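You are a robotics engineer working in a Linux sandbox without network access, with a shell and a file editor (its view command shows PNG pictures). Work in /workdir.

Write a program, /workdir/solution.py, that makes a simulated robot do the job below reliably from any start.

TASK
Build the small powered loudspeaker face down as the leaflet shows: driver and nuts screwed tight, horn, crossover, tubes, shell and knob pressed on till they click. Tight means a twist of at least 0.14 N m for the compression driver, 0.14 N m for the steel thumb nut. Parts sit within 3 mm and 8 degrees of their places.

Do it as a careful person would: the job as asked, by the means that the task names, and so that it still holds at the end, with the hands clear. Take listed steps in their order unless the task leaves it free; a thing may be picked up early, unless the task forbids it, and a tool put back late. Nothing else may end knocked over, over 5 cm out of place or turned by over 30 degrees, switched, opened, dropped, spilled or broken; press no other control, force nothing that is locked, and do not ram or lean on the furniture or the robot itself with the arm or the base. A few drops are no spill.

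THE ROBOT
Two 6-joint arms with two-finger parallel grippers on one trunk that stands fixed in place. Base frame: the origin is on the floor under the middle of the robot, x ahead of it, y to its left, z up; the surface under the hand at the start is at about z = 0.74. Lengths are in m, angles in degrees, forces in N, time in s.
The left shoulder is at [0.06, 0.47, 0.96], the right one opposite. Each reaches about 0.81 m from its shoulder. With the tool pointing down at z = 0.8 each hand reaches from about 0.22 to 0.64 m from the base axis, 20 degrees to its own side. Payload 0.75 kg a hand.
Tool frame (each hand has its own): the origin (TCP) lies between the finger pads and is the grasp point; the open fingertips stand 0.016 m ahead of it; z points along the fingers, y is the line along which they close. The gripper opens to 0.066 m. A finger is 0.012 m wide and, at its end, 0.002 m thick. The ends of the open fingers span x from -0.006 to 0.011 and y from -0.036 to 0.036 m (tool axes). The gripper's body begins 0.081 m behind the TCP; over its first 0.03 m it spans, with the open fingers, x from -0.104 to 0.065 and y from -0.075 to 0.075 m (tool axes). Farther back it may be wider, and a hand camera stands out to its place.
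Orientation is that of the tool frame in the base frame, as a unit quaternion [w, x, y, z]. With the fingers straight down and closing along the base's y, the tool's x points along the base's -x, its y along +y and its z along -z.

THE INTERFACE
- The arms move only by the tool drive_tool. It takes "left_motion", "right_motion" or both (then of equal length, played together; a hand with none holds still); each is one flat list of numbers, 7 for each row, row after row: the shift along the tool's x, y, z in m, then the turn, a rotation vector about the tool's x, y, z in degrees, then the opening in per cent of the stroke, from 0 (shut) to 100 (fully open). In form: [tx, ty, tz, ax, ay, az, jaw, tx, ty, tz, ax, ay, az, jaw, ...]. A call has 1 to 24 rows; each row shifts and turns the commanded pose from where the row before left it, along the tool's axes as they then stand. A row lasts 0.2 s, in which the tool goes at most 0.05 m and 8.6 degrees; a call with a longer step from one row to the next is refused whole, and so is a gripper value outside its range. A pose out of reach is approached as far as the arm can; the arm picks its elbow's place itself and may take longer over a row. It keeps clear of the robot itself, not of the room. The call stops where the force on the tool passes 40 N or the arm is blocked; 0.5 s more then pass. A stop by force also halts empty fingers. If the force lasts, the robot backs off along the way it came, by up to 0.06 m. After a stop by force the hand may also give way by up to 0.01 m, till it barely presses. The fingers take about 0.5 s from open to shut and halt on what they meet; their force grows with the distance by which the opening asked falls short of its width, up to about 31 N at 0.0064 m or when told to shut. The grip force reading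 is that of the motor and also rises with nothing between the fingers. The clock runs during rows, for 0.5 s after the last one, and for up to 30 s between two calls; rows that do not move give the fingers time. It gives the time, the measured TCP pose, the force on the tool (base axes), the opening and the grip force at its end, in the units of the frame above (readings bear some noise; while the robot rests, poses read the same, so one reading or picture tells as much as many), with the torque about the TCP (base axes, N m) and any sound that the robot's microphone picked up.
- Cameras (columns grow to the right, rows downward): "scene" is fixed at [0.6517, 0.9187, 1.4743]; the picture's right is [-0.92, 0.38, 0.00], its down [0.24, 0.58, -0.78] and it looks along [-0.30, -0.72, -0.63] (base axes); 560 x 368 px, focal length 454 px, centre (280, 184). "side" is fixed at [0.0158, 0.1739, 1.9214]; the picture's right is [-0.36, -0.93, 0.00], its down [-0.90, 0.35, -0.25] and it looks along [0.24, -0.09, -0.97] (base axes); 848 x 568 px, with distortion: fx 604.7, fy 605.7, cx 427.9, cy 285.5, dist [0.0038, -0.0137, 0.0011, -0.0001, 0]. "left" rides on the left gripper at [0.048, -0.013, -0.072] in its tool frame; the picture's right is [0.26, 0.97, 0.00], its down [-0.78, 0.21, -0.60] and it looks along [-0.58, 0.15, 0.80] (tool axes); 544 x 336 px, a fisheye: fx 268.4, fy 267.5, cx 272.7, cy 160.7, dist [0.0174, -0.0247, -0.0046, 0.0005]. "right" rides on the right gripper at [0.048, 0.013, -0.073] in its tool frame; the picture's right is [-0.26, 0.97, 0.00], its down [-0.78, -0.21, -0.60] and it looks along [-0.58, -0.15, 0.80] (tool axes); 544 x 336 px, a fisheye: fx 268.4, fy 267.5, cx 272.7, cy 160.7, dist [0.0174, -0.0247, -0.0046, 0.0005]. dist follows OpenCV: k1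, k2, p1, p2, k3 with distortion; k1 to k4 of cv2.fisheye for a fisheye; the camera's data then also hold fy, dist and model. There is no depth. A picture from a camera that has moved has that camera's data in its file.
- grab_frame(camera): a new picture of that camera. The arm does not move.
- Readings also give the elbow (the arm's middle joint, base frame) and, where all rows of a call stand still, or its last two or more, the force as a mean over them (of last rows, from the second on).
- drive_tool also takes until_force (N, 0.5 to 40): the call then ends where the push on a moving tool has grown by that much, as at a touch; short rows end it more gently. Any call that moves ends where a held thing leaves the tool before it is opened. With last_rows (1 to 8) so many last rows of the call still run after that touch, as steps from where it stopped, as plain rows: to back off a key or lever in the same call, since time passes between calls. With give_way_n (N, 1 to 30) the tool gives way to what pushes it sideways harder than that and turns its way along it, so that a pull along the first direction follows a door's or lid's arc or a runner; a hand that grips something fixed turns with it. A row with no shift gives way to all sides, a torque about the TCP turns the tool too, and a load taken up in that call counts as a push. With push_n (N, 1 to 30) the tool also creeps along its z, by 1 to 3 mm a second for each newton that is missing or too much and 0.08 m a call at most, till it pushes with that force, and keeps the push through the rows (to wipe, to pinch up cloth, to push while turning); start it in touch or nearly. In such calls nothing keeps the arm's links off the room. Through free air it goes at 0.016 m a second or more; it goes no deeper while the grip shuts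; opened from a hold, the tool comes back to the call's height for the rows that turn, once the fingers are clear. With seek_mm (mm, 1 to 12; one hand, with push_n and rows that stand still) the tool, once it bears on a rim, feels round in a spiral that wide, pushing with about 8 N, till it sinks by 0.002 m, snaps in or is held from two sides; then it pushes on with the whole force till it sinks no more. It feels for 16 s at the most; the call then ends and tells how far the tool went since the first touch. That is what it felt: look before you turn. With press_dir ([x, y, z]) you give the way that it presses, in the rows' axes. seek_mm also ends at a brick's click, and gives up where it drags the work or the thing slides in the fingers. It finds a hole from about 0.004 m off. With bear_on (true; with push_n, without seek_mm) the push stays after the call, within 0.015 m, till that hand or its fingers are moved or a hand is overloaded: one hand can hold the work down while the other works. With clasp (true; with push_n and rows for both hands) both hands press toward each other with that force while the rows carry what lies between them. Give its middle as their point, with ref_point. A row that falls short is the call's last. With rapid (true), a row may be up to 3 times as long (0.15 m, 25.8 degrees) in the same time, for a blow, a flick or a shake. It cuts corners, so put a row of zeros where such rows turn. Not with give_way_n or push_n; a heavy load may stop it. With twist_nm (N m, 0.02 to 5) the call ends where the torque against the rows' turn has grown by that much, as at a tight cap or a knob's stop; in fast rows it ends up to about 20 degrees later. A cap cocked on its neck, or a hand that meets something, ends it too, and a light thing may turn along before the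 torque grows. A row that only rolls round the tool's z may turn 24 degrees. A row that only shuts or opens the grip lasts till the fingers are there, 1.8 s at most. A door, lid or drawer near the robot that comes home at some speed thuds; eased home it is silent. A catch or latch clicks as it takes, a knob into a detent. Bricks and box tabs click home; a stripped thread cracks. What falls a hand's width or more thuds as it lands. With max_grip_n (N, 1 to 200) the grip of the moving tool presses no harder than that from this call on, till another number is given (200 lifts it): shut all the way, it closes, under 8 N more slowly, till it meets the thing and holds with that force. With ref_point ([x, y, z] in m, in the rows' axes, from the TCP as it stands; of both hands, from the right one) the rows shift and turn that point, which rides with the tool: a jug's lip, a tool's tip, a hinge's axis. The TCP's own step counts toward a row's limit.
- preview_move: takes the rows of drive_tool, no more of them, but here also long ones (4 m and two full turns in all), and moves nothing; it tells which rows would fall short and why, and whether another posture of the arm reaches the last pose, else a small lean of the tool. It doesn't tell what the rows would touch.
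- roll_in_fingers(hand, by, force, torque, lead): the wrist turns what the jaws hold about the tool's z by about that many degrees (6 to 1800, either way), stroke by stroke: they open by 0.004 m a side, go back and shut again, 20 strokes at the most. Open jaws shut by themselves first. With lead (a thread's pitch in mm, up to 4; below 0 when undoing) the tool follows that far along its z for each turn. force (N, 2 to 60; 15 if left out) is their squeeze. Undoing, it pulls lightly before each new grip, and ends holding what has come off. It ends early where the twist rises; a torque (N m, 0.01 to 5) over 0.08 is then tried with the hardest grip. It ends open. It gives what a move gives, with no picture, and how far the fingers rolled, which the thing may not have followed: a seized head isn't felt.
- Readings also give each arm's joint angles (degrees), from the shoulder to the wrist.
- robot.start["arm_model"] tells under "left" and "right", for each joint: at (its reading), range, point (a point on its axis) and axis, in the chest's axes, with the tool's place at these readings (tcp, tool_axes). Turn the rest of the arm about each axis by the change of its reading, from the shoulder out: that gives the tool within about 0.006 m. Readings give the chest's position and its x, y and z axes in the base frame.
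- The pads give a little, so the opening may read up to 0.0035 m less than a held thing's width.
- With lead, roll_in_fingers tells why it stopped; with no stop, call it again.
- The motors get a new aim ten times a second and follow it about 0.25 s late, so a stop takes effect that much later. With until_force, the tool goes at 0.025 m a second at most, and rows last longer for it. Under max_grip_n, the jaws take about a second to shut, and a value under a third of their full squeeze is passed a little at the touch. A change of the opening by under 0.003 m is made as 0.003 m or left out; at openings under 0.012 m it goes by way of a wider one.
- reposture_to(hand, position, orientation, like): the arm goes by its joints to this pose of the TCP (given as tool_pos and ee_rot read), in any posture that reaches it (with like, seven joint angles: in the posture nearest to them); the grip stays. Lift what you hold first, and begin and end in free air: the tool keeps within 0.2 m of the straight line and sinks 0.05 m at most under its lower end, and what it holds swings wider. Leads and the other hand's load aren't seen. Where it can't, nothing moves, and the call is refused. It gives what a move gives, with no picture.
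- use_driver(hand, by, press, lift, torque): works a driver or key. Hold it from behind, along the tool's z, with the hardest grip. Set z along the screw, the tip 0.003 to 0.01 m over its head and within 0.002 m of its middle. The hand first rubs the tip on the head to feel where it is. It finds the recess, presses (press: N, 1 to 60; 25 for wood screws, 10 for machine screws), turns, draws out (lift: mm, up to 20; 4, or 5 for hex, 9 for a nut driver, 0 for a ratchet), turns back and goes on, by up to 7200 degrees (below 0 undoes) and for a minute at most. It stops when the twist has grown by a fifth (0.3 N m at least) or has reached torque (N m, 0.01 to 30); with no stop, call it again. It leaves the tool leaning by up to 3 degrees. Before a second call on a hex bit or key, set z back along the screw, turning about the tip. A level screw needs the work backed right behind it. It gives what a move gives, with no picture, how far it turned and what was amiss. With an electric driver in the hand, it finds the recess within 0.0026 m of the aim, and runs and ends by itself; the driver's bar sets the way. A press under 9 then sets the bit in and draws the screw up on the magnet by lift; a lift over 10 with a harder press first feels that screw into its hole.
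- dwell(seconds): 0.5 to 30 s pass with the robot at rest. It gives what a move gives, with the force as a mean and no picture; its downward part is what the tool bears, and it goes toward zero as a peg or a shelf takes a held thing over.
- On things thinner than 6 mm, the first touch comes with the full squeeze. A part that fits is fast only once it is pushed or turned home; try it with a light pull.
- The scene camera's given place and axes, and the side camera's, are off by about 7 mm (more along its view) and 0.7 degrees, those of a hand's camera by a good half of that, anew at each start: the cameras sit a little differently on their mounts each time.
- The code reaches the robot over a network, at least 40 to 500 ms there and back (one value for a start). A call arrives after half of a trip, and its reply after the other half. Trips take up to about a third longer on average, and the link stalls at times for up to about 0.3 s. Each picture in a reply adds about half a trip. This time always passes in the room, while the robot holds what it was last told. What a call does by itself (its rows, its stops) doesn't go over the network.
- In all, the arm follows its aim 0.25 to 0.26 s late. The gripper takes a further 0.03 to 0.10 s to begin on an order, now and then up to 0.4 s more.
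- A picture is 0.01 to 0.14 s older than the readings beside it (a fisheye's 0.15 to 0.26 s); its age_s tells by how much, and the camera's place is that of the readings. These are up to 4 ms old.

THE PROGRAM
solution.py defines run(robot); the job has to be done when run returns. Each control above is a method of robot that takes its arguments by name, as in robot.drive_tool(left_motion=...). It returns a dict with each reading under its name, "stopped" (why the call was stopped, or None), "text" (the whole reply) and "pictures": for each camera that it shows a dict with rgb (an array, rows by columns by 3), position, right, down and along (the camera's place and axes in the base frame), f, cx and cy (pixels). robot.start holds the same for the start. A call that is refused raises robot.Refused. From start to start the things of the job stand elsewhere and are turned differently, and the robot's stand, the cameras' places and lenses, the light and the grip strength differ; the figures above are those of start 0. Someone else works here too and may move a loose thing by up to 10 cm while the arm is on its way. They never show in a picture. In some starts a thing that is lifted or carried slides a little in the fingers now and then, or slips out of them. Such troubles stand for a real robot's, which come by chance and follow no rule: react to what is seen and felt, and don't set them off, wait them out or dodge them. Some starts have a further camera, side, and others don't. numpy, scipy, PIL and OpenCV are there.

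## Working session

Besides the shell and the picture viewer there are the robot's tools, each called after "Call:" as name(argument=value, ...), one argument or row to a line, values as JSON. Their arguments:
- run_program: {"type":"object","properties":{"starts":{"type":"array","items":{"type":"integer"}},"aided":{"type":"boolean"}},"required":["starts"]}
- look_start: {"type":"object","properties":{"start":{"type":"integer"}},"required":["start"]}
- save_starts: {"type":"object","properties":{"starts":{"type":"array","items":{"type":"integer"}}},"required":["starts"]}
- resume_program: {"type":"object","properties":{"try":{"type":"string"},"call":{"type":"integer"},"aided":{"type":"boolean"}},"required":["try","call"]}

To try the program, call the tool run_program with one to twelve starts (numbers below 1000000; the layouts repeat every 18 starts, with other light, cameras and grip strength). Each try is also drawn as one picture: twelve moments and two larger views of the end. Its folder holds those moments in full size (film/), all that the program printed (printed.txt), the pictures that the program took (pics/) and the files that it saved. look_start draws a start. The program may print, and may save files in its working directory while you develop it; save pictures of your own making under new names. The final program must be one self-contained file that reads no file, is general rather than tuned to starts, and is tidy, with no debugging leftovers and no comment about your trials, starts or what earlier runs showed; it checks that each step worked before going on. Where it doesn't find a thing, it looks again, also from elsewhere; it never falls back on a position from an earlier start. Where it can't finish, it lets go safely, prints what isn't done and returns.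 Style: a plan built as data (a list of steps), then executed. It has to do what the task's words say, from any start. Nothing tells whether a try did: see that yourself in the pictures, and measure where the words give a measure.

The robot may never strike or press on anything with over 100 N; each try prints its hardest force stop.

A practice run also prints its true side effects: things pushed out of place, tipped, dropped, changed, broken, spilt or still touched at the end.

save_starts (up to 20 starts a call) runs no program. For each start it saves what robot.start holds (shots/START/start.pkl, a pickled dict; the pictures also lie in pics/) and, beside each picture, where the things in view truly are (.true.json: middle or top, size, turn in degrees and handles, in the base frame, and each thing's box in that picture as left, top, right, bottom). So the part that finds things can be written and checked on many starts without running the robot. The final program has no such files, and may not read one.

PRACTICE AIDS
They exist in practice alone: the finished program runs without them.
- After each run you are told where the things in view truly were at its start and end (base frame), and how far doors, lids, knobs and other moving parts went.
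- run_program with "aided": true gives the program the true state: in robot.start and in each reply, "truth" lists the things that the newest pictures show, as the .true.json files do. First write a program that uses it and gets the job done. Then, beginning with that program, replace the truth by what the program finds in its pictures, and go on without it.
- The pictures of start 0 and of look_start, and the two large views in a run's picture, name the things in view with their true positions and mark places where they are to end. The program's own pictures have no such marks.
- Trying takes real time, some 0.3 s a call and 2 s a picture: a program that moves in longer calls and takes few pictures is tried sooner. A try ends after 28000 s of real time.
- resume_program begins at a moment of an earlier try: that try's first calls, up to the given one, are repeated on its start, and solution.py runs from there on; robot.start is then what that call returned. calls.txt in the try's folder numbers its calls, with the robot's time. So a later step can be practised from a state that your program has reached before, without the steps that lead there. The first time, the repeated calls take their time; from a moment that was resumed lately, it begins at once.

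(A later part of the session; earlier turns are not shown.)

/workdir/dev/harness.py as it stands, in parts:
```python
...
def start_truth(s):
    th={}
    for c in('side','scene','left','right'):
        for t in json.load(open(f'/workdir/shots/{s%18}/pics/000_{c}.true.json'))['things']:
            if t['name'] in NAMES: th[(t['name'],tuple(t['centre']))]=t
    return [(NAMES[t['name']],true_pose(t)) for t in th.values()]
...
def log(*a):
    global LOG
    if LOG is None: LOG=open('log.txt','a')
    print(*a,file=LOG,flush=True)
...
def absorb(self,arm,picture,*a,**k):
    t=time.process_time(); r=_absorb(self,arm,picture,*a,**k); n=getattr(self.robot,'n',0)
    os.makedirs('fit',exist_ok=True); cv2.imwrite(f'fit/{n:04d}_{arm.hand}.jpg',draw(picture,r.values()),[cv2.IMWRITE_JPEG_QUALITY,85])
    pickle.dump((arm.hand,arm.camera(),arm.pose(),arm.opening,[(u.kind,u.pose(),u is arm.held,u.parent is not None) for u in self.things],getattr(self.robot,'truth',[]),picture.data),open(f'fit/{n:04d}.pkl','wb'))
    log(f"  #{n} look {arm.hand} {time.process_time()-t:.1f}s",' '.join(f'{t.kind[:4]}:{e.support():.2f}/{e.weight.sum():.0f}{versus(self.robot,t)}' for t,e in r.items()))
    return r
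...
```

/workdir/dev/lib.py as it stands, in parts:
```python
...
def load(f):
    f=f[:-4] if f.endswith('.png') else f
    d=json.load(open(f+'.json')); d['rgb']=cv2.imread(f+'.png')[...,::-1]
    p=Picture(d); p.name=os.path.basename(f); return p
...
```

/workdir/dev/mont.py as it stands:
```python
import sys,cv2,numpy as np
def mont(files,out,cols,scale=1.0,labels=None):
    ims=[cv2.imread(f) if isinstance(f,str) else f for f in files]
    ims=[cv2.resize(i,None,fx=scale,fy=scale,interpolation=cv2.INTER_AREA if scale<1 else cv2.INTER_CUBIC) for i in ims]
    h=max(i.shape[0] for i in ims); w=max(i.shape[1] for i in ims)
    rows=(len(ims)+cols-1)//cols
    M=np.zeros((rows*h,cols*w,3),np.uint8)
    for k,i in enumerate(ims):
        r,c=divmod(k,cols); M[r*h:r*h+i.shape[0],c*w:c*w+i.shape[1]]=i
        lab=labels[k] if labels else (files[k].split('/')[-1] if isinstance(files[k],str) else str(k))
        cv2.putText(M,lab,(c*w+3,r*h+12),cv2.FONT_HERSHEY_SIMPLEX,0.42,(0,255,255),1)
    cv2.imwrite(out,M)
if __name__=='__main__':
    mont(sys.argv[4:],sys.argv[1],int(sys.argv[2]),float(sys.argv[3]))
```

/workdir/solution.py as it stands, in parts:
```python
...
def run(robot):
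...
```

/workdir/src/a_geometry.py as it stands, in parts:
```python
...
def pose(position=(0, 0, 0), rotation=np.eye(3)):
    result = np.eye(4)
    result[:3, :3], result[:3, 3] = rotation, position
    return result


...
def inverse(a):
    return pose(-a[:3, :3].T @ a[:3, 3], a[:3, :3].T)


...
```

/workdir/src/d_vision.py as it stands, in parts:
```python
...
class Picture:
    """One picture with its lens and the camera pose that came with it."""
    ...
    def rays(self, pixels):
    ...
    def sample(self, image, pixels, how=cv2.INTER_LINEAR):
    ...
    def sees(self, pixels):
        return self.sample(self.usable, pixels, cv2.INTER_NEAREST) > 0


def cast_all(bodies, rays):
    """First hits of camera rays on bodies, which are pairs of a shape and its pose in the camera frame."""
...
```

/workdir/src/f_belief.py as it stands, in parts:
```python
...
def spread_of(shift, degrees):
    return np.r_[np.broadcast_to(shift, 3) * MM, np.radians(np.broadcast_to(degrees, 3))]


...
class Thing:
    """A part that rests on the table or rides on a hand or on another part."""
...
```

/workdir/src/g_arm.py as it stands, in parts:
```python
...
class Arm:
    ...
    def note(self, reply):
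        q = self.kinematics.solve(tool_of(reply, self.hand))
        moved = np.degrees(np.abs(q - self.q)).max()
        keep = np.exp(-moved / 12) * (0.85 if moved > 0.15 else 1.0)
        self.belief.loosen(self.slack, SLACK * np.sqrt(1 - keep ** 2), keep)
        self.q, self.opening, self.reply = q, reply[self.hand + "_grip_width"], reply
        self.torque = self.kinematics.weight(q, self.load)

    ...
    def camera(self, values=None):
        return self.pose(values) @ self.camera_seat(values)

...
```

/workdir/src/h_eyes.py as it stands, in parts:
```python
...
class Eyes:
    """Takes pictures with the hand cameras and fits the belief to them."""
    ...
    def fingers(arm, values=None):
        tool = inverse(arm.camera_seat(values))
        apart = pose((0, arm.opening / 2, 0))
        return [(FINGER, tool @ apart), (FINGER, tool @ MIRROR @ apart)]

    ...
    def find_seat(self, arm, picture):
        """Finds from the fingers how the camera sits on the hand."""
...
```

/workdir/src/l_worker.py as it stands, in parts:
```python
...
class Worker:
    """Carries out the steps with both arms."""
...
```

Call:
run_program(
  starts=[12,13,14,15,16,17,23,27,35,41,45,53],
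)

```text
start 12: the program ran to its end; ended at 57 s after 31 calls; force stops 0; side effects: none; picture: runs/018_start12/film.png
truly, at the start (base frame, m): speaker baffle middle [0.493, 0.087, 0.759], turned -92.0 degrees; woofer middle [0.565, -0.149, 0.768], turned -97.0 degrees; amplifier plate middle [0.596, -0.344, 0.756], turned -54.0 degrees; tweeter horn middle [0.361, -0.138, 0.762], turned 62.0 degrees; compression driver middle [0.298, -0.257, 0.754], turned 83.0 degrees; crossover board middle [0.393, -0.342, 0.75], turned -66.0 degrees; red port tube middle [0.309, -0.015, 0.753], turned -141.0 degrees; red port tube middle [0.279, -0.15, 0.753], turned 0.0 degrees; rear shell middle [0.466, 0.442, 0.795], turned -13.0 degrees; steel thumb nut middle [0.453, 0.28, 0.751], turned 7.0 degrees; steel thumb nut middle [0.299, 0.045, 0.751], turned 65.0 degrees; steel thumb nut middle [0.326, 0.148, 0.751], turned 48.0 degrees; steel thumb nut middle [0.35, 0.055, 0.751], turned -93.0 degrees; yellow volume knob middle [0.345, 0.23, 0.748], turned -12.0 degrees
truly, at the end (base frame, m): speaker baffle middle [0.493, 0.087, 0.759], turned -92.0 degrees; woofer middle [0.565, -0.149, 0.768], turned -97.0 degrees; amplifier plate middle [0.596, -0.344, 0.756], turned -54.0 degrees; tweeter horn middle [0.361, -0.138, 0.762], turned 62.0 degrees; compression driver middle [0.298, -0.257, 0.754], turned 83.0 degrees; crossover board middle [0.393, -0.342, 0.75], turned -66.0 degrees; red port tube middle [0.309, -0.015, 0.753], turned -141.0 degrees; red port tube middle [0.279, -0.15, 0.753], turned 0.0 degrees; rear shell middle [0.466, 0.442, 0.795], turned -13.0 degrees; steel thumb nut middle [0.453, 0.28, 0.751], turned 7.0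 degrees; steel thumb nut middle [0.299, 0.045, 0.751], turned 65.0 degrees; steel thumb nut middle [0.326, 0.148, 0.751], turned 48.0 degrees; steel thumb nut middle [0.35, 0.055, 0.751], turned -93.0 degrees; yellow volume knob middle [0.345, 0.23, 0.748], turned -12.0 degrees
truly, parts that move: bench power supply volts knob turns from 0 (shut) to 270 (open) degrees: 0 at the start, 0 to 0 on the way, 0 at the end; bench power supply amps knob turns from 0 (shut) to 270 (open) degrees: 0 at the start, 0 to 0 on the way, 0 at the end

start 13: the program ran to its end; ended at 60 s after 31 calls; force stops 0; side effects: none; picture: runs/018_start13/film.png
truly, at the start (base frame, m): speaker baffle middle [0.44, 0.08, 0.759], turned -90.0 degrees; woofer middle [0.503, -0.142, 0.768], turned -88.0 degrees; amplifier plate middle [0.485, -0.388, 0.756], turned -75.0 degrees; tweeter horn middle [0.373, -0.167, 0.762], turned -131.0 degrees; compression driver middle [0.302, -0.296, 0.754], turned -55.0 degrees; crossover board middle [0.222, -0.288, 0.75], turned -8.0 degrees; red port tube middle [0.238, 0.015, 0.753], turned 100.0 degrees; red port tube middle [0.346, -0.421, 0.753], turned 109.0 degrees; rear shell middle [0.356, 0.409, 0.795], turned -89.0 degrees; steel thumb nut middle [0.27, 0.122, 0.751], turned -104.0 degrees; steel thumb nut middle [0.305, 0.209, 0.751], turned -52.0 degrees; steel thumb nut middle [0.233, 0.079, 0.751], turned -54.0 degrees; steel thumb nut middle [0.303, -0.011, 0.751], turned -90.0 degrees; yellow volume knob middle [0.289, -0.162, 0.748], turned -96.0 degrees; leaflet middle [0.72, 0.101, 0.873], turned -79.0 degrees
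truly, at the end (base frame, m): speaker baffle middle [0.44, 0.08, 0.759], turned -90.0 degrees; woofer middle [0.503, -0.142, 0.768], turned -88.0 degrees; amplifier plate middle [0.485, -0.388, 0.756], turned -75.0 degrees; tweeter horn middle [0.373, -0.167, 0.762], turned -131.0 degrees; compression driver middle [0.302, -0.296, 0.754], turned -55.0 degrees; crossover board middle [0.222, -0.288, 0.75], turned -8.0 degrees; red port tube middle [0.238, 0.015, 0.753], turned 100.0 degrees; red port tube middle [0.346, -0.421, 0.753], turned 109.0 degrees; rear shell middle [0.356, 0.409, 0.795], turned -89.0 degrees; steel thumb nut middle [0.27, 0.122, 0.751], turned -104.0 degrees; steel thumb nut middle [0.305, 0.209, 0.751], turned -52.0 degrees; steel thumb nut middle [0.233, 0.079, 0.751], turned -54.0 degrees; steel thumb nut middle [0.303, -0.011, 0.751], turned -90.0 degrees; yellow volume knob middle [0.289, -0.162, 0.748], turned -96.0 degrees
truly, parts that move: bench power supply volts knob turns from 0 (shut) to 270 (open) degrees: 0 at the start, 0 to 0 on the way, 0 at the end; bench power supply amps knob turns from 0 (shut) to 270 (open) degrees: 0 at the start, 0 to 0 on the way, 0 at the end

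start 14: the program ran to its end; ended at 69 s after 31 calls; force stops 0; side effects: none; picture: runs/018_start14/film.png
truly, at the start (base frame, m): speaker baffle middle [0.48, 0.071, 0.759], turned -92.0 degrees; woofer middle [0.569, -0.16, 0.768], turned -96.0 degrees; amplifier plate middle [0.588, -0.4, 0.756], turned -127.0 degrees; tweeter horn middle [0.378, -0.227, 0.762], turned -105.0 degrees; compression driver middle [0.434, -0.393, 0.754], turned 23.0 degrees; crossover board middle [0.329, -0.414, 0.75], turned 39.0 degrees; red port tube middle [0.335, -0.033, 0.753], turned -32.0 degrees; red port tube middle [0.261, -0.028, 0.753], turned 122.0 degrees; rear shell middle [0.462, 0.418, 0.795], turned 141.0 degrees; steel thumb nut middle [0.333, 0.053, 0.751], turned -96.0 degrees; steel thumb nut middle [0.354, -0.118, 0.751], turned 79.0 degrees; steel thumb nut middle [0.304, 0.131, 0.751], turned 40.0 degrees; steel thumb nut middle [0.397, -0.321, 0.751], turned 82.0 degrees; yellow volume knob middle [0.445, -0.114, 0.748], turned -67.0 degrees
truly, at the end (base frame, m): speaker baffle middle [0.48, 0.071, 0.759], turned -92.0 degrees; woofer middle [0.569, -0.16, 0.768], turned -96.0 degrees; amplifier plate middle [0.588, -0.4, 0.756], turned -127.0 degrees; tweeter horn middle [0.378, -0.227, 0.762], turned -105.0 degrees; compression driver middle [0.434, -0.393, 0.754], turned 23.0 degrees; crossover board middle [0.329, -0.414, 0.75], turned 39.0 degrees; red port tube middle [0.335, -0.033, 0.753], turned -32.0 degrees; red port tube middle [0.261, -0.028, 0.753], turned 122.0 degrees; rear shell middle [0.462, 0.418, 0.795], turned 141.0 degrees; steel thumb nut middle [0.333, 0.053, 0.751], turned -96.0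 degrees; steel thumb nut middle [0.354, -0.118, 0.751], turned 79.0 degrees; steel thumb nut middle [0.304, 0.131, 0.751], turned 40.0 degrees; steel thumb nut middle [0.397, -0.321, 0.751], turned 82.0 degrees; yellow volume knob middle [0.445, -0.114, 0.748], turned -67.0 degrees
truly, parts that move: bench power supply volts knob turns from 0 (shut) to 270 (open) degrees: 0 at the start, 0 to 0 on the way, 0 at the end; bench power supply amps knob turns from 0 (shut) to 270 (open) degrees: 0 at the start, 0 to 0 on the way, 0 at the end

start 15: the program ran to its end; ended at 58 s after 31 calls; force stops 0; side effects: none; picture: runs/018_start15/film.png
truly, at the start (base frame, m): speaker baffle middle [0.44, 0.08, 0.759], turned -90.0 degrees; woofer middle [0.511, -0.161, 0.768], turned -90.0 degrees; amplifier plate middle [0.574, -0.369, 0.756], turned -90.0 degrees; tweeter horn middle [0.328, -0.149, 0.762], turned -39.0 degrees; compression driver middle [0.363, -0.306, 0.754], turned -2.0 degrees; crossover board middle [0.301, -0.275, 0.75], turned 179.0 degrees; red port tube middle [0.276, 0.162, 0.753], turned -148.0 degrees; red port tube middle [0.413, -0.412, 0.753], turned 75.0 degrees; rear shell middle [0.403, 0.47, 0.795], turned 55.0 degrees; steel thumb nut middle [0.234, 0.039, 0.751], turned 77.0 degrees; steel thumb nut middle [0.284, 0.091, 0.751], turned 79.0 degrees; steel thumb nut middle [0.29, -0.031, 0.751], turned -137.0 degrees; steel thumb nut middle [0.246, -0.264, 0.751], turned 92.0 degrees; yellow volume knob middle [0.225, -0.122, 0.748], turned -18.0 degrees
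truly, at the end (base frame, m): speaker baffle middle [0.44, 0.08, 0.759], turned -90.0 degrees; woofer middle [0.511, -0.161, 0.768], turned -90.0 degrees; amplifier plate middle [0.574, -0.369, 0.756], turned -90.0 degrees; tweeter horn middle [0.328, -0.149, 0.762], turned -39.0 degrees; compression driver middle [0.363, -0.306, 0.754], turned -2.0 degrees; crossover board middle [0.301, -0.275, 0.75], turned 179.0 degrees; red port tube middle [0.276, 0.162, 0.753], turned -148.0 degrees; red port tube middle [0.413, -0.412, 0.753], turned 75.0 degrees; rear shell middle [0.403, 0.47, 0.795], turned 55.0 degrees; steel thumb nut middle [0.234, 0.039, 0.751], turned 77.0 degrees; steel thumb nut middle [0.284, 0.091, 0.751], turned 79.0 degrees; steel thumb nut middle [0.29, -0.031, 0.751], turned -137.0 degrees; steel thumb nut middle [0.246, -0.264, 0.751], turned 92.0 degrees; yellow volume knob middle [0.225, -0.122, 0.748], turned -18.0 degrees
truly, parts that move: bench power supply volts knob turns from 0 (shut) to 270 (open) degrees: 0 at the start, 0 to 0 on the way, 0 at the end; bench power supply amps knob turns from 0 (shut) to 270 (open) degrees: 0 at the start, 0 to 0 on the way, 0 at the end

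start 16: the program ran to its end; ended at 56 s after 31 calls; force stops 0; side effects: none; picture: runs/018_start16/film.png
truly, at the start (base frame, m): speaker baffle middle [0.523, 0.073, 0.759], turned -88.0 degrees; woofer middle [0.612, -0.159, 0.768], turned -89.0 degrees; amplifier plate middle [0.579, -0.365, 0.756], turned 19.0 degrees; tweeter horn middle [0.481, -0.162, 0.762], turned -120.0 degrees; compression driver middle [0.328, -0.273, 0.754], turned 39.0 degrees; crossover board middle [0.386, -0.426, 0.75], turned -76.0 degrees; red port tube middle [0.358, 0.058, 0.753], turned 87.0 degrees; red port tube middle [0.37, -0.187, 0.753], turned -154.0 degrees; rear shell middle [0.518, 0.475, 0.795], turned 113.0 degrees; steel thumb nut middle [0.375, 0.16, 0.751], turned 80.0 degrees; steel thumb nut middle [0.391, -0.067, 0.751], turned -171.0 degrees; steel thumb nut middle [0.386, 0.232, 0.751], turned -164.0 degrees; steel thumb nut middle [0.323, -0.122, 0.751], turned 31.0 degrees; yellow volume knob middle [0.418, -0.259, 0.748], turned -177.0 degrees
truly, at the end (base frame, m): speaker baffle middle [0.523, 0.073, 0.759], turned -88.0 degrees; woofer middle [0.612, -0.159, 0.768], turned -89.0 degrees; amplifier plate middle [0.579, -0.365, 0.756], turned 19.0 degrees; tweeter horn middle [0.481, -0.162, 0.762], turned -120.0 degrees; compression driver middle [0.328, -0.273, 0.754], turned 39.0 degrees; crossover board middle [0.386, -0.426, 0.75], turned -76.0 degrees; red port tube middle [0.358, 0.058, 0.753], turned 87.0 degrees; red port tube middle [0.37, -0.187, 0.753], turned -154.0 degrees; rear shell middle [0.518, 0.475, 0.795], turned 113.0 degrees; steel thumb nut middle [0.375, 0.16, 0.751], turned 80.0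 degrees; steel thumb nut middle [0.391, -0.067, 0.751], turned -171.0 degrees; steel thumb nut middle [0.386, 0.232, 0.751], turned -164.0 degrees; steel thumb nut middle [0.323, -0.122, 0.751], turned 31.0 degrees; yellow volume knob middle [0.418, -0.259, 0.748], turned -177.0 degrees
truly, parts that move: bench power supply amps knob turns from 0 (shut) to 270 (open) degrees: 0 at the start, 0 to 0 on the way, 0 at the end; bench power supply volts knob turns from 0 (shut) to 270 (open) degrees: 0 at the start, 0 to 0 on the way, 0 at the end

start 17: the program ran to its end; ended at 56 s after 31 calls; force stops 0; side effects: none; picture: runs/018_start17/film.png
truly, at the start (base frame, m): speaker baffle middle [0.561, 0.135, 0.759], turned -106.0 degrees; woofer middle [0.627, -0.154, 0.768], turned 174.0 degrees; amplifier plate middle [0.557, -0.357, 0.756], turned 4.0 degrees; tweeter horn middle [0.487, -0.102, 0.762], turned -96.0 degrees; compression driver middle [0.32, -0.241, 0.754], turned -142.0 degrees; crossover board middle [0.384, -0.389, 0.75], turned 19.0 degrees; red port tube middle [0.437, -0.205, 0.753], turned -46.0 degrees; red port tube middle [0.345, -0.072, 0.753], turned 76.0 degrees; rear shell middle [0.519, 0.511, 0.795], turned 122.0 degrees; steel thumb nut middle [0.323, 0.168, 0.751], turned 154.0 degrees; steel thumb nut middle [0.399, 0.044, 0.751], turned 71.0 degrees; steel thumb nut middle [0.312, -0.005, 0.751], turned -69.0 degrees; steel thumb nut middle [0.358, -0.011, 0.751], turned 152.0 degrees; yellow volume knob middle [0.508, -0.215, 0.748], turned 145.0 degrees
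truly, at the end (base frame, m): speaker baffle middle [0.561, 0.135, 0.759], turned -106.0 degrees; woofer middle [0.627, -0.154, 0.768], turned 174.0 degrees; amplifier plate middle [0.557, -0.357, 0.756], turned 4.0 degrees; tweeter horn middle [0.487, -0.102, 0.762], turned -96.0 degrees; compression driver middle [0.32, -0.241, 0.754], turned -142.0 degrees; crossover board middle [0.384, -0.389, 0.75], turned 19.0 degrees; red port tube middle [0.437, -0.205, 0.753], turned -46.0 degrees; red port tube middle [0.345, -0.072, 0.753], turned 76.0 degrees; rear shell middle [0.519, 0.511, 0.795], turned 122.0 degrees; steel thumb nut middle [0.323, 0.168, 0.751], turned 154.0 degrees; steel thumb nut middle [0.399, 0.044, 0.751], turned 71.0 degrees; steel thumb nut middle [0.312, -0.005, 0.751], turned -69.0 degrees; steel thumb nut middle [0.358, -0.011, 0.751], turned 152.0 degrees; yellow volume knob middle [0.508, -0.215, 0.748], turned 145.0 degrees
truly, parts that move: bench power supply volts knob turns from 0 (shut) to 270 (open) degrees: 0 at the start, 0 to 0 on the way, 0 at the end; bench power supply amps knob turns from 0 (shut) to 270 (open) degrees: 0 at the start, 0 to 0 on the way, 0 at the end

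start 23: the program ran to its end; ended at 55 s after 31 calls; force stops 0; side effects: none; picture: runs/018_start23/film.png
truly, at the start (base frame, m): speaker baffle middle [0.608, 0.085, 0.759], turned -95.0 degrees; woofer middle [0.639, -0.161, 0.768], turned -84.0 degrees; amplifier plate middle [0.7, -0.375, 0.756], turned 146.0 degrees; tweeter horn middle [0.506, -0.206, 0.762], turned -80.0 degrees; compression driver middle [0.505, -0.304, 0.754], turned -114.0 degrees; crossover board middle [0.521, -0.412, 0.75], turned -97.0 degrees; red port tube middle [0.433, -0.041, 0.753], turned 121.0 degrees; red port tube middle [0.507, -0.478, 0.753], turned 64.0 degrees; rear shell middle [0.574, 0.462, 0.795], turned -94.0 degrees; steel thumb nut middle [0.403, 0.111, 0.751], turned -34.0 degrees; steel thumb nut middle [0.471, 0.101, 0.751], turned 177.0 degrees; steel thumb nut middle [0.454, 0.198, 0.751], turned 131.0 degrees; steel thumb nut middle [0.391, 0.159, 0.751], turned -140.0 degrees; yellow volume knob middle [0.481, -0.127, 0.748], turned 63.0 degrees
truly, at the end (base frame, m): speaker baffle middle [0.608, 0.085, 0.759], turned -95.0 degrees; woofer middle [0.639, -0.161, 0.768], turned -84.0 degrees; amplifier plate middle [0.7, -0.375, 0.756], turned 146.0 degrees; tweeter horn middle [0.506, -0.206, 0.762], turned -80.0 degrees; compression driver middle [0.505, -0.304, 0.754], turned -114.0 degrees; crossover board middle [0.521, -0.412, 0.75], turned -97.0 degrees; red port tube middle [0.433, -0.041, 0.753], turned 121.0 degrees; red port tube middle [0.507, -0.478, 0.753], turned 64.0 degrees; rear shell middle [0.574, 0.462, 0.795], turned -94.0 degrees; steel thumb nut middle [0.403, 0.111, 0.751], turned -34.0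 degrees; steel thumb nut middle [0.471, 0.101, 0.751], turned 177.0 degrees; steel thumb nut middle [0.454, 0.198, 0.751], turned 131.0 degrees; steel thumb nut middle [0.391, 0.159, 0.751], turned -140.0 degrees; yellow volume knob middle [0.481, -0.127, 0.748], turned 63.0 degrees
truly, parts that move: bench power supply amps knob turns from 0 (shut) to 270 (open) degrees: 0 at the start, 0 to 0 on the way, 0 at the end; bench power supply volts knob turns from 0 (shut) to 270 (open) degrees: 0 at the start, 0 to 0 on the way, 0 at the end

start 27: the program ran to its end; ended at 62 s after 31 calls; force stops 0; side effects: none; picture: runs/018_start27/film.png
truly, at the start (base frame, m): speaker baffle middle [0.509, 0.124, 0.759], turned -94.0 degrees; woofer middle [0.6, -0.11, 0.768], turned -87.0 degrees; amplifier plate middle [0.648, -0.294, 0.756], turned -142.0 degrees; tweeter horn middle [0.408, -0.087, 0.762], turned -98.0 degrees; compression driver middle [0.34, 0.082, 0.754], turned -120.0 degrees; crossover board middle [0.451, -0.347, 0.75], turned -68.0 degrees; red port tube middle [0.45, -0.243, 0.753], turned -145.0 degrees; red port tube middle [0.359, -0.186, 0.753], turned 28.0 degrees; rear shell middle [0.566, 0.518, 0.795], turned -8.0 degrees; steel thumb nut middle [0.313, -0.096, 0.751], turned 54.0 degrees; steel thumb nut middle [0.378, 0.368, 0.751], turned -150.0 degrees; steel thumb nut middle [0.668, 0.138, 0.751], turned 50.0 degrees; steel thumb nut middle [0.352, 0.159, 0.751], turned 45.0 degrees; yellow volume knob middle [0.355, 0.215, 0.748], turned -123.0 degrees
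truly, at the end (base frame, m): speaker baffle middle [0.509, 0.124, 0.759], turned -94.0 degrees; woofer middle [0.6, -0.11, 0.768], turned -87.0 degrees; amplifier plate middle [0.648, -0.294, 0.756], turned -142.0 degrees; tweeter horn middle [0.408, -0.087, 0.762], turned -98.0 degrees; compression driver middle [0.34, 0.082, 0.754], turned -120.0 degrees; crossover board middle [0.451, -0.347, 0.75], turned -68.0 degrees; red port tube middle [0.45, -0.243, 0.753], turned -145.0 degrees; red port tube middle [0.359, -0.186, 0.753], turned 28.0 degrees; rear shell middle [0.566, 0.518, 0.795], turned -8.0 degrees; steel thumb nut middle [0.313, -0.096, 0.751], turned 54.0 degrees; steel thumb nut middle [0.378, 0.368, 0.751], turned -150.0 degrees; steel thumb nut middle [0.668, 0.138, 0.751], turned 50.0 degrees; steel thumb nut middle [0.352, 0.159, 0.751], turned 45.0 degrees; yellow volume knob middle [0.355, 0.215, 0.748], turned -123.0 degrees
truly, parts that move: bench power supply volts knob turns from 0 (shut) to 270 (open) degrees: 0 at the start, 0 to 0 on the way, 0 at the end; bench power supply amps knob turns from 0 (shut) to 270 (open) degrees: 0 at the start, 0 to 0 on the way, 0 at the end

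start 35: the program ran to its end; ended at 55 s after 31 calls; force stops 0; side effects: none; picture: runs/018_start35/film.png
truly, at the start (base frame, m): speaker baffle middle [0.561, 0.135, 0.759], turned -106.0 degrees; woofer middle [0.627, -0.154, 0.768], turned 174.0 degrees; amplifier plate middle [0.557, -0.357, 0.756], turned 4.0 degrees; tweeter horn middle [0.487, -0.102, 0.762], turned -96.0 degrees; compression driver middle [0.32, -0.241, 0.754], turned -142.0 degrees; crossover board middle [0.384, -0.389, 0.75], turned 19.0 degrees; red port tube middle [0.437, -0.205, 0.753], turned -46.0 degrees; red port tube middle [0.345, -0.072, 0.753], turned 76.0 degrees; rear shell middle [0.519, 0.511, 0.795], turned 122.0 degrees; steel thumb nut middle [0.323, 0.168, 0.751], turned 154.0 degrees; steel thumb nut middle [0.399, 0.044, 0.751], turned 71.0 degrees; steel thumb nut middle [0.312, -0.005, 0.751], turned -69.0 degrees; steel thumb nut middle [0.358, -0.011, 0.751], turned 152.0 degrees; yellow volume knob middle [0.508, -0.215, 0.748], turned 145.0 degrees
truly, at the end (base frame, m): speaker baffle middle [0.561, 0.135, 0.759], turned -106.0 degrees; woofer middle [0.627, -0.154, 0.768], turned 174.0 degrees; amplifier plate middle [0.557, -0.357, 0.756], turned 4.0 degrees; tweeter horn middle [0.487, -0.102, 0.762], turned -96.0 degrees; compression driver middle [0.32, -0.241, 0.754], turned -142.0 degrees; crossover board middle [0.384, -0.389, 0.75], turned 19.0 degrees; red port tube middle [0.437, -0.205, 0.753], turned -46.0 degrees; red port tube middle [0.345, -0.072, 0.753], turned 76.0 degrees; rear shell middle [0.519, 0.511, 0.795], turned 122.0 degrees; steel thumb nut middle [0.323, 0.168, 0.751], turned 154.0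 degrees; steel thumb nut middle [0.399, 0.044, 0.751], turned 71.0 degrees; steel thumb nut middle [0.312, -0.005, 0.751], turned -69.0 degrees; steel thumb nut middle [0.358, -0.011, 0.751], turned 152.0 degrees; yellow volume knob middle [0.508, -0.215, 0.748], turned 145.0 degrees
truly, parts that move: bench power supply volts knob turns from 0 (shut) to 270 (open) degrees: 0 at the start, 0 to 0 on the way, 0 at the end; bench power supply amps knob turns from 0 (shut) to 270 (open) degrees: 0 at the start, 0 to 0 on the way, 0 at the end

start 41: the program ran to its end; ended at 56 s after 31 calls; force stops 0; side effects: none; picture: runs/018_start41/film.png
truly, at the start (base frame, m): speaker baffle middle [0.608, 0.085, 0.759], turned -95.0 degrees; woofer middle [0.639, -0.161, 0.768], turned -85.0 degrees; amplifier plate middle [0.7, -0.376, 0.756], turned 146.0 degrees; tweeter horn middle [0.506, -0.206, 0.762], turned -80.0 degrees; compression driver middle [0.505, -0.304, 0.754], turned -114.0 degrees; crossover board middle [0.521, -0.412, 0.75], turned -97.0 degrees; red port tube middle [0.433, -0.041, 0.753], turned 121.0 degrees; red port tube middle [0.507, -0.478, 0.753], turned 64.0 degrees; rear shell middle [0.575, 0.462, 0.795], turned -94.0 degrees; steel thumb nut middle [0.404, 0.111, 0.751], turned -34.0 degrees; steel thumb nut middle [0.471, 0.101, 0.751], turned 177.0 degrees; steel thumb nut middle [0.454, 0.198, 0.751], turned 131.0 degrees; steel thumb nut middle [0.391, 0.159, 0.751], turned -140.0 degrees; yellow volume knob middle [0.481, -0.127, 0.748], turned 63.0 degrees
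truly, at the end (base frame, m): speaker baffle middle [0.608, 0.085, 0.759], turned -95.0 degrees; woofer middle [0.639, -0.161, 0.768], turned -85.0 degrees; amplifier plate middle [0.7, -0.376, 0.756], turned 146.0 degrees; tweeter horn middle [0.506, -0.206, 0.762], turned -80.0 degrees; compression driver middle [0.505, -0.304, 0.754], turned -114.0 degrees; crossover board middle [0.521, -0.412, 0.75], turned -97.0 degrees; red port tube middle [0.433, -0.041, 0.753], turned 121.0 degrees; red port tube middle [0.507, -0.478, 0.753], turned 64.0 degrees; rear shell middle [0.575, 0.462, 0.795], turned -94.0 degrees; steel thumb nut middle [0.404, 0.111, 0.751], turned -34.0 degrees; steel thumb nut middle [0.471, 0.101, 0.751], turned 177.0 degrees; steel thumb nut middle [0.454, 0.198, 0.751], turned 131.0 degrees; steel thumb nut middle [0.391, 0.159, 0.751], turned -140.0 degrees; yellow volume knob middle [0.481, -0.127, 0.748], turned 63.0 degrees
truly, parts that move: bench power supply amps knob turns from 0 (shut) to 270 (open) degrees: 0 at the start, 0 to 0 on the way, 0 at the end; bench power supply volts knob turns from 0 (shut) to 270 (open) degrees: 0 at the start, 0 to 0 on the way, 0 at the end

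start 45: the program ran to its end; ended at 58 s after 31 calls; force stops 0; side effects: none; picture: runs/018_start45/film.png
truly, at the start (base frame, m): speaker baffle middle [0.509, 0.124, 0.759], turned -94.0 degrees; woofer middle [0.6, -0.11, 0.768], turned -87.0 degrees; amplifier plate middle [0.648, -0.294, 0.756], turned -142.0 degrees; tweeter horn middle [0.408, -0.087, 0.762], turned -98.0 degrees; compression driver middle [0.34, 0.082, 0.754], turned -120.0 degrees; crossover board middle [0.451, -0.347, 0.75], turned -68.0 degrees; red port tube middle [0.45, -0.243, 0.753], turned -145.0 degrees; red port tube middle [0.359, -0.186, 0.753], turned 28.0 degrees; rear shell middle [0.566, 0.518, 0.795], turned -8.0 degrees; steel thumb nut middle [0.313, -0.096, 0.751], turned 54.0 degrees; steel thumb nut middle [0.378, 0.368, 0.751], turned -150.0 degrees; steel thumb nut middle [0.668, 0.138, 0.751], turned 50.0 degrees; steel thumb nut middle [0.352, 0.159, 0.751], turned 45.0 degrees; yellow volume knob middle [0.355, 0.215, 0.748], turned -123.0 degrees
truly, at the end (base frame, m): speaker baffle middle [0.509, 0.124, 0.759], turned -94.0 degrees; woofer middle [0.6, -0.11, 0.768], turned -87.0 degrees; amplifier plate middle [0.648, -0.294, 0.756], turned -142.0 degrees; tweeter horn middle [0.408, -0.087, 0.762], turned -98.0 degrees; compression driver middle [0.34, 0.082, 0.754], turned -120.0 degrees; crossover board middle [0.451, -0.347, 0.75], turned -68.0 degrees; red port tube middle [0.45, -0.243, 0.753], turned -145.0 degrees; red port tube middle [0.359, -0.186, 0.753], turned 28.0 degrees; rear shell middle [0.566, 0.518, 0.795], turned -8.0 degrees; steel thumb nut middle [0.313, -0.096, 0.751], turned 54.0 degrees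; steel thumb nut middle [0.378, 0.368, 0.751], turned -150.0 degrees; steel thumb nut middle [0.668, 0.138, 0.751], turned 50.0 degrees; steel thumb nut middle [0.352, 0.159, 0.751], turned 45.0 degrees; yellow volume knob middle [0.355, 0.215, 0.748], turned -123.0 degrees
truly, parts that move: bench power supply volts knob turns from 0 (shut) to 270 (open) degrees: 0 at the start, 0 to 0 on the way, 0 at the end; bench power supply amps knob turns from 0 (shut) to 270 (open) degrees: 0 at the start, 0 to 0 on the way, 0 at the end

start 53: the program ran to its end; ended at 56 s after 31 calls; force stops 0; side effects: none; picture: runs/018_start53/film.png
truly, at the start (base frame, m): speaker baffle middle [0.561, 0.135, 0.759], turned -106.0 degrees; woofer middle [0.627, -0.154, 0.768], turned 174.0 degrees; amplifier plate middle [0.557, -0.357, 0.756], turned 4.0 degrees; tweeter horn middle [0.487, -0.102, 0.762], turned -96.0 degrees; compression driver middle [0.32, -0.241, 0.754], turned -142.0 degrees; crossover board middle [0.384, -0.388, 0.75], turned 19.0 degrees; red port tube middle [0.437, -0.205, 0.753], turned -46.0 degrees; red port tube middle [0.345, -0.072, 0.753], turned 76.0 degrees; rear shell middle [0.519, 0.511, 0.795], turned 122.0 degrees; steel thumb nut middle [0.323, 0.168, 0.751], turned 154.0 degrees; steel thumb nut middle [0.399, 0.044, 0.751], turned 71.0 degrees; steel thumb nut middle [0.312, -0.005, 0.751], turned -69.0 degrees; steel thumb nut middle [0.358, -0.011, 0.751], turned 152.0 degrees; yellow volume knob middle [0.508, -0.215, 0.748], turned 145.0 degrees
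truly, at the end (base frame, m): speaker baffle middle [0.561, 0.135, 0.759], turned -106.0 degrees; woofer middle [0.627, -0.154, 0.768], turned 174.0 degrees; amplifier plate middle [0.557, -0.357, 0.756], turned 4.0 degrees; tweeter horn middle [0.487, -0.102, 0.762], turned -96.0 degrees; compression driver middle [0.32, -0.241, 0.754], turned -142.0 degrees; crossover board middle [0.384, -0.388, 0.75], turned 19.0 degrees; red port tube middle [0.437, -0.205, 0.753], turned -46.0 degrees; red port tube middle [0.345, -0.072, 0.753], turned 76.0 degrees; rear shell middle [0.519, 0.511, 0.795], turned 122.0 degrees; steel thumb nut middle [0.323, 0.168, 0.751], turned 154.0 degrees; steel thumb nut middle [0.399, 0.044, 0.751], turned 71.0 degrees; steel thumb nut middle [0.312, -0.005, 0.751], turned -69.0 degrees; steel thumb nut middle [0.358, -0.011, 0.751], turned 152.0 degrees; yellow volume knob middle [0.508, -0.215, 0.748], turned 145.0 degrees
truly, parts that move: bench power supply volts knob turns from 0 (shut) to 270 (open) degrees: 0 at the start, 0 to 0 on the way, 0 at the end; bench power supply amps knob turns from 0 (shut) to 270 (open) degrees: 0 at the start, 0 to 0 on the way, 0 at the end
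```

```bash
cd /workdir; python3 dev/mont.py view/a.png 4 0.8 $(ls runs/017_start9/pics/*.png | grep -v 000_ | tail -12) $(ls runs/017_start5/pics/*.png | grep -v 000_ | tail -12 | sed -n '1p;3p;8p;11p')
```

```text
(no output)
```

View /workdir/view/a.png

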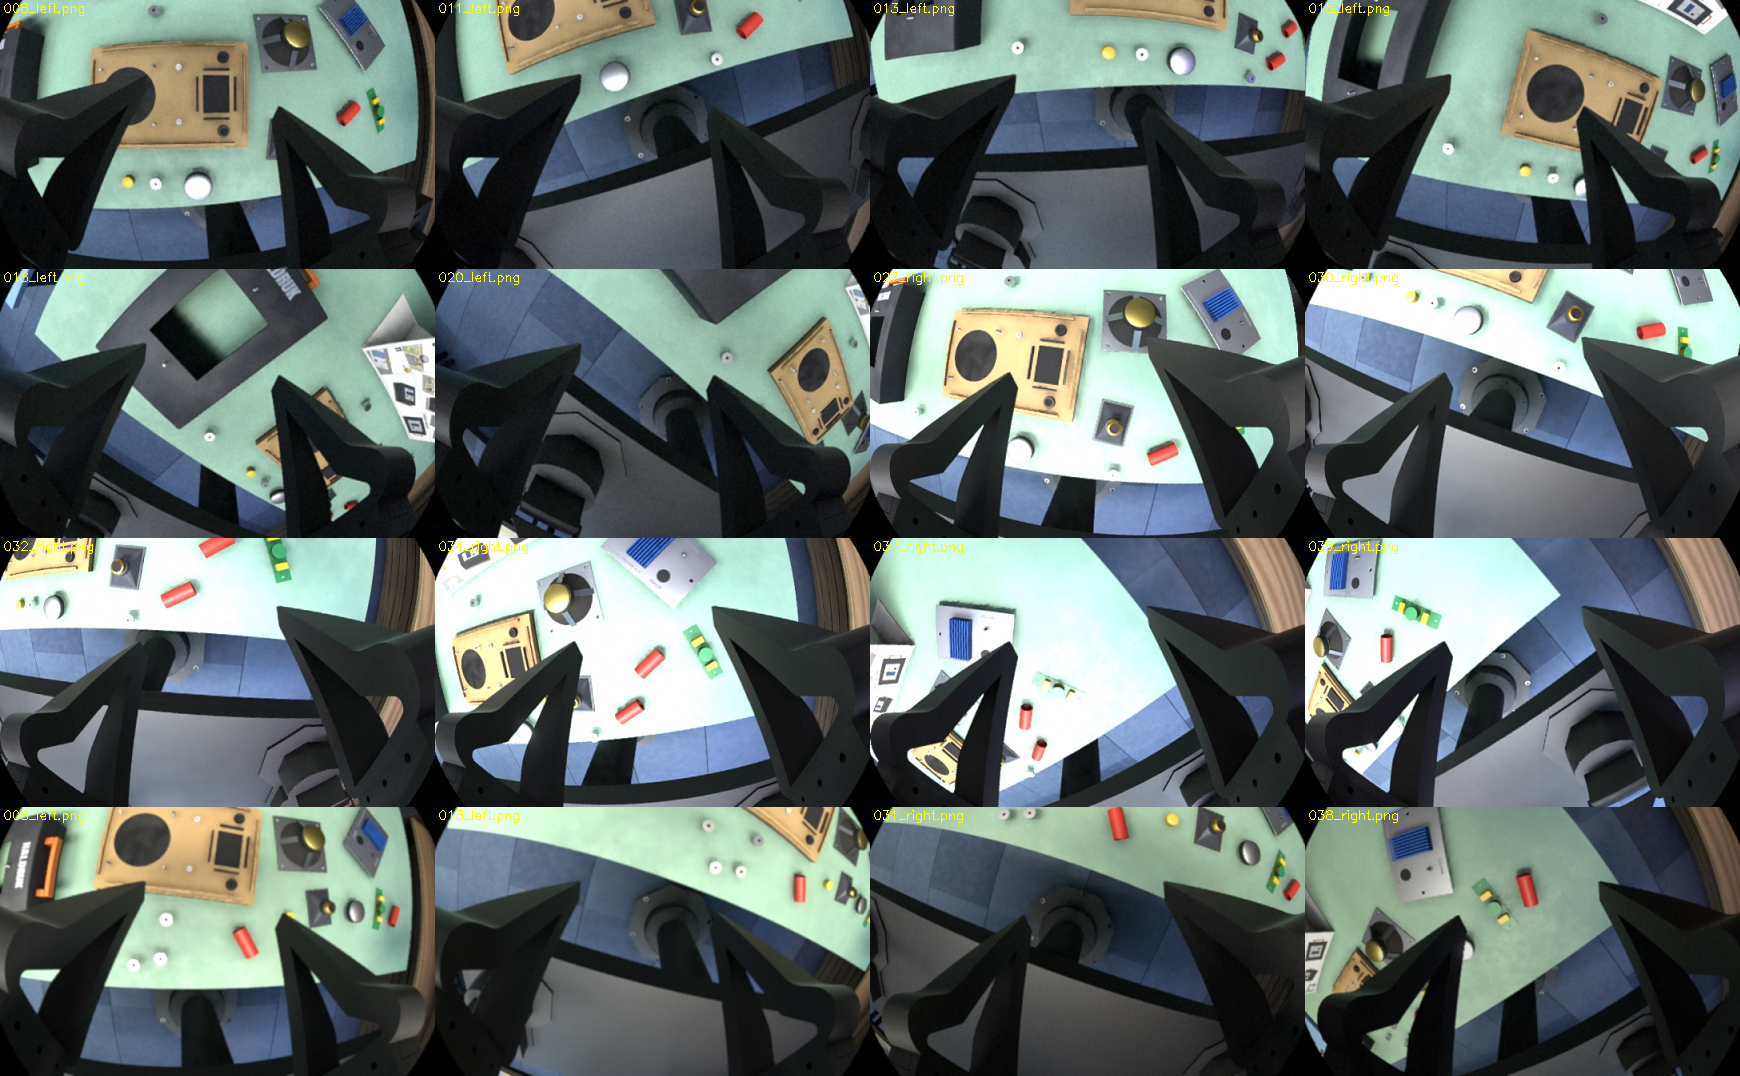

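```bash
cd /workdir/dev; cat > d0.py <<'EOF'
"""replay surveys with truth -> calibrated pictures"""
from harness import *
import harness; harness.log=lambda *a:None
Eyes.absorb=harness._absorb
class Fake: pass
RUNS=sorted(glob.glob('/workdir/runs/01[78]_start*'),key=lambda f:int(f.split('start')[-1]))
def one(run):
    s=int(run.split('start')[-1]); start,scene,rec=pickle.load(open(run+'/survey.pkl','rb')); r=Fake(); r.start=start; w=Worker(r); out=[]
    for k,T in start_truth(s): w.things.append(Thing(w.belief,k,T,spread_of((1,1,.2),(.1,.1,1))))
    A={a.hand:a for a in w.arms}
    for a in w.arms: w.eyes.find_seat(a,Picture(start['pictures'][a.hand]))
    rec=[(h,start,start['pictures'][h]) for h in A]+rec
    for rnd in range(2):
      for h,rep,data in rec:
        a=A[h]; a.note(rep); p=Picture(data); w.eyes.absorb(a,p)
        if rnd: out.append((data,a.camera(),w.eyes.fingers(a)[0][1],w.eyes.fingers(a)[1][1]))
    pickle.dump((out,[(t.kind,t.pose()) for t in w.things],scene),open(f'/tmp/cal{s}.pkl','wb')); return len(w.things)
if __name__=='__main__':
    from multiprocessing import Pool
    print(Pool(2).map(one,RUNS,1))
EOF
export OMP_NUM_THREADS=1; time python3 d0.py
cat > d1.py <<'EOF'
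from harness import *
S={}
for f in sorted(glob.glob('/tmp/cal*.pkl')):
    out,things,scene=pickle.load(open(f,'rb'))
    for data,cam,f0,f1 in out:
        p=Picture(data); px=np.stack(np.meshgrid(np.arange(2,p.width-2,3.),np.arange(2,p.height-2,3.)),-1); sh=px.shape[:2]; rays=p.rays(px.reshape(-1,2)); v=inverse(cam)
        lab=np.full(len(rays),-1); best=np.full(len(rays),np.inf); names=[]
        for k,shape,pl in [(k,SHAPES[k],v@T) for k,T in things]+[('f',FINGER,f0),('f',FINGER,f1)]:
            d,m,_=cast_all([(shape,pl)],rays); n=d<best; best[n]=d[n]; lab[n]=m[n]+100*(list(SHAPES)+['f']).index(k)
        wr=rays@cam[:3,:3].T; g=cam[:3,3]+wr*((.74-cam[2,3])/wr[:,2])[:,None]; bx=[T for k,T in things if k=='baffle'][0][0,3]
        lab[(lab<0)&(wr[:,2]<-.5)&(g[:,0]>bx-.22)&(g[:,0]<bx+.15)&(abs(g[:,1])<.5)]=9999
        lab=lab.reshape(sh).astype(np.float32); pure=cv2.erode(lab,np.ones((2,2)))==cv2.dilate(lab,np.ones((2,2))); c=p.sample(p.smooth,px); ok=p.sees(px)
        t=c[(lab==9999)&ok]
        if len(t)<200: continue
        t=np.median(t,0); S.setdefault('T',[]).append(t)
        if t.max()>250: continue
        for l in np.unique(lab[lab>=0]):
            x=c[(lab==l)&pure&ok]
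            if len(x): S.setdefault('table' if l==9999 else (list(SHAPES)+['f'])[int(l)//100]+':'+MATERIALS[int(l)%100],[]).append((x[np.random.randint(len(x),size=20)]+8)/(t+8))
T=np.array(S.pop('T')); print(len(T),(T.max(1)>250).mean()); T=T[T.max(1)<250]; print('table',np.percentile(np.c_[T[:,1],T[:,0]/T[:,1],T[:,2]/T[:,1]],[1,10,50,90,99],axis=0).T)
for k,v in sorted(S.items()):
    x=np.log(np.vstack(v)*COLOURS['table']); F=np.c_[x[:,0]-x[:,1],x[:,2]-x[:,1],x.max(1)-np.log(195)]
    print(f'{k:18s}{len(v):4d}',*[np.percentile(F[:,i],[10,50,90]).round(2) for i in range(3)])
EOF
python3 d1.py
```

```text
[14, 14, 14, 14, 14, 14, 14, 14, 14, 14, 14, 14, 14, 14, 14, 14, 14, 14, 14, 14, 14, 14, 14, 14]
336 0.02976190476190476
table [[122.148 148.588 186.626 224.233 239.88 ]
 [  0.758   0.78    0.834   0.866   0.899]
 [  0.788   0.819   0.862   0.915   0.945]]
amplifier:black    136 [-0.12 -0.09 -0.07] [-0.11 -0.08 -0.01] [-1.63 -1.43 -0.63]
amplifier:blue     179 [-0.73 -0.59 -0.34] [0.28 0.46 0.53] [-0.87 -0.56 -0.38]
amplifier:plate    214 [-0.16 -0.11 -0.09] [-0.12 -0.08 -0.01] [-0.9  -0.63 -0.02]
amplifier:steel     68 [-0.14 -0.12 -0.1 ] [-0.12 -0.07 -0.04] [-0.8  -0.44  0.06]
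baffle:black       287 [-0.09 -0.06  0.04] [-0.31 -0.12 -0.08] [-1.36 -1.2  -0.92]
baffle:steel         3 [-0.03  0.01  0.04] [-0.34 -0.27 -0.24] [-0.42 -0.4  -0.34]
baffle:white       142 [-0.07 -0.03  0.01] [-0.24 -0.17 -0.13] [-0.14  0.02  0.15]
baffle:wood        313 [0.06 0.1  0.12] [-0.48 -0.44 -0.4 ] [-0.44 -0.11  0.02]
crossover:copper    77 [-0.41 -0.16  0.09] [-1.09 -0.82 -0.62] [-1.43 -1.1  -0.88]
crossover:green    173 [-0.95 -0.68 -0.34] [-0.61 -0.5  -0.32] [-0.56 -0.31 -0.08]
crossover:yellow   163 [-0.1  -0.    0.05] [-1.22 -0.96 -0.6 ] [-0.24  0.07  0.19]
driver:black        63 [-0.24 -0.2  -0.16] [-0.18 -0.15 -0.12] [-1.43 -0.94 -0.59]
driver:steel       185 [-0.16 -0.1  -0.07] [-0.15 -0.1  -0.06] [-0.69 -0.01  0.32]
f:finger           326 [-0.24 -0.15 -0.07] [-0.22 -0.13 -0.02] [-2.37 -1.85 -1.19]
horn:black         182 [-0.17 -0.06  0.02] [-0.43 -0.17 -0.08] [-1.49 -1.18 -0.84]
horn:brass         110 [-0.03  0.06  0.13] [-0.92 -0.67 -0.41] [-0.88 -0.3   0.11]
horn:grey          241 [-0.17 -0.13 -0.1 ] [-0.13 -0.06 -0.02] [-1.23 -0.91 -0.54]
knob:yellow        179 [-0.12 -0.03  0.05] [-1.16 -0.83 -0.53] [-0.45  0.12  0.26]
nut:bore             1 [-0.09 -0.09 -0.09] [-0.1 -0.1 -0.1] [0.14 0.14 0.14]
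nut:steel          274 [-0.27 -0.12 -0.07] [-0.22 -0.13 -0.07] [-0.38  0.06  0.33]
shell:orange        98 [0.2  0.41 0.52] [-0.83 -0.62 -0.41] [-0.8  -0.11  0.16]
shell:shell        256 [-0.27 -0.12 -0.08] [-0.2  -0.09 -0.05] [-1.69 -1.08 -0.69]
shell:steel          1 [-0.11 -0.11 -0.11] [-0.07 -0.07 -0.07] [-0.4 -0.4 -0.4]
table              326 [-0.29 -0.27 -0.24] [-0.25 -0.23 -0.21] [-0.21  0.01  0.1 ]
tube:black         103 [0.58 1.   1.35] [-0.35 -0.25 -0.16] [-1.43 -1.03 -0.55]
tube:red           261 [0.47 0.82 0.99] [-0.27 -0.22 -0.17] [-0.3  -0.    0.15]
woofer:black       205 [-0.12 -0.07 -0.04] [-0.21 -0.14 -0.09] [-1.64 -1.22 -1.04]
woofer:brass       170 [-0.08  0.01  0.03] [-0.75 -0.7  -0.4 ] [-1.09 -0.58  0.09]
woofer:plate       230 [-0.19 -0.12 -0.09] [-0.16 -0.1  -0.06] [-1.03 -0.63 -0.04]
woofer:steel         1 [-0.24 -0.24 -0.24] [-0.19 -0.19 -0.19] [-0.46 -0.46 -0.46]
real	0m41.538s
user	1m20.450s
sys	0m0.470s
```

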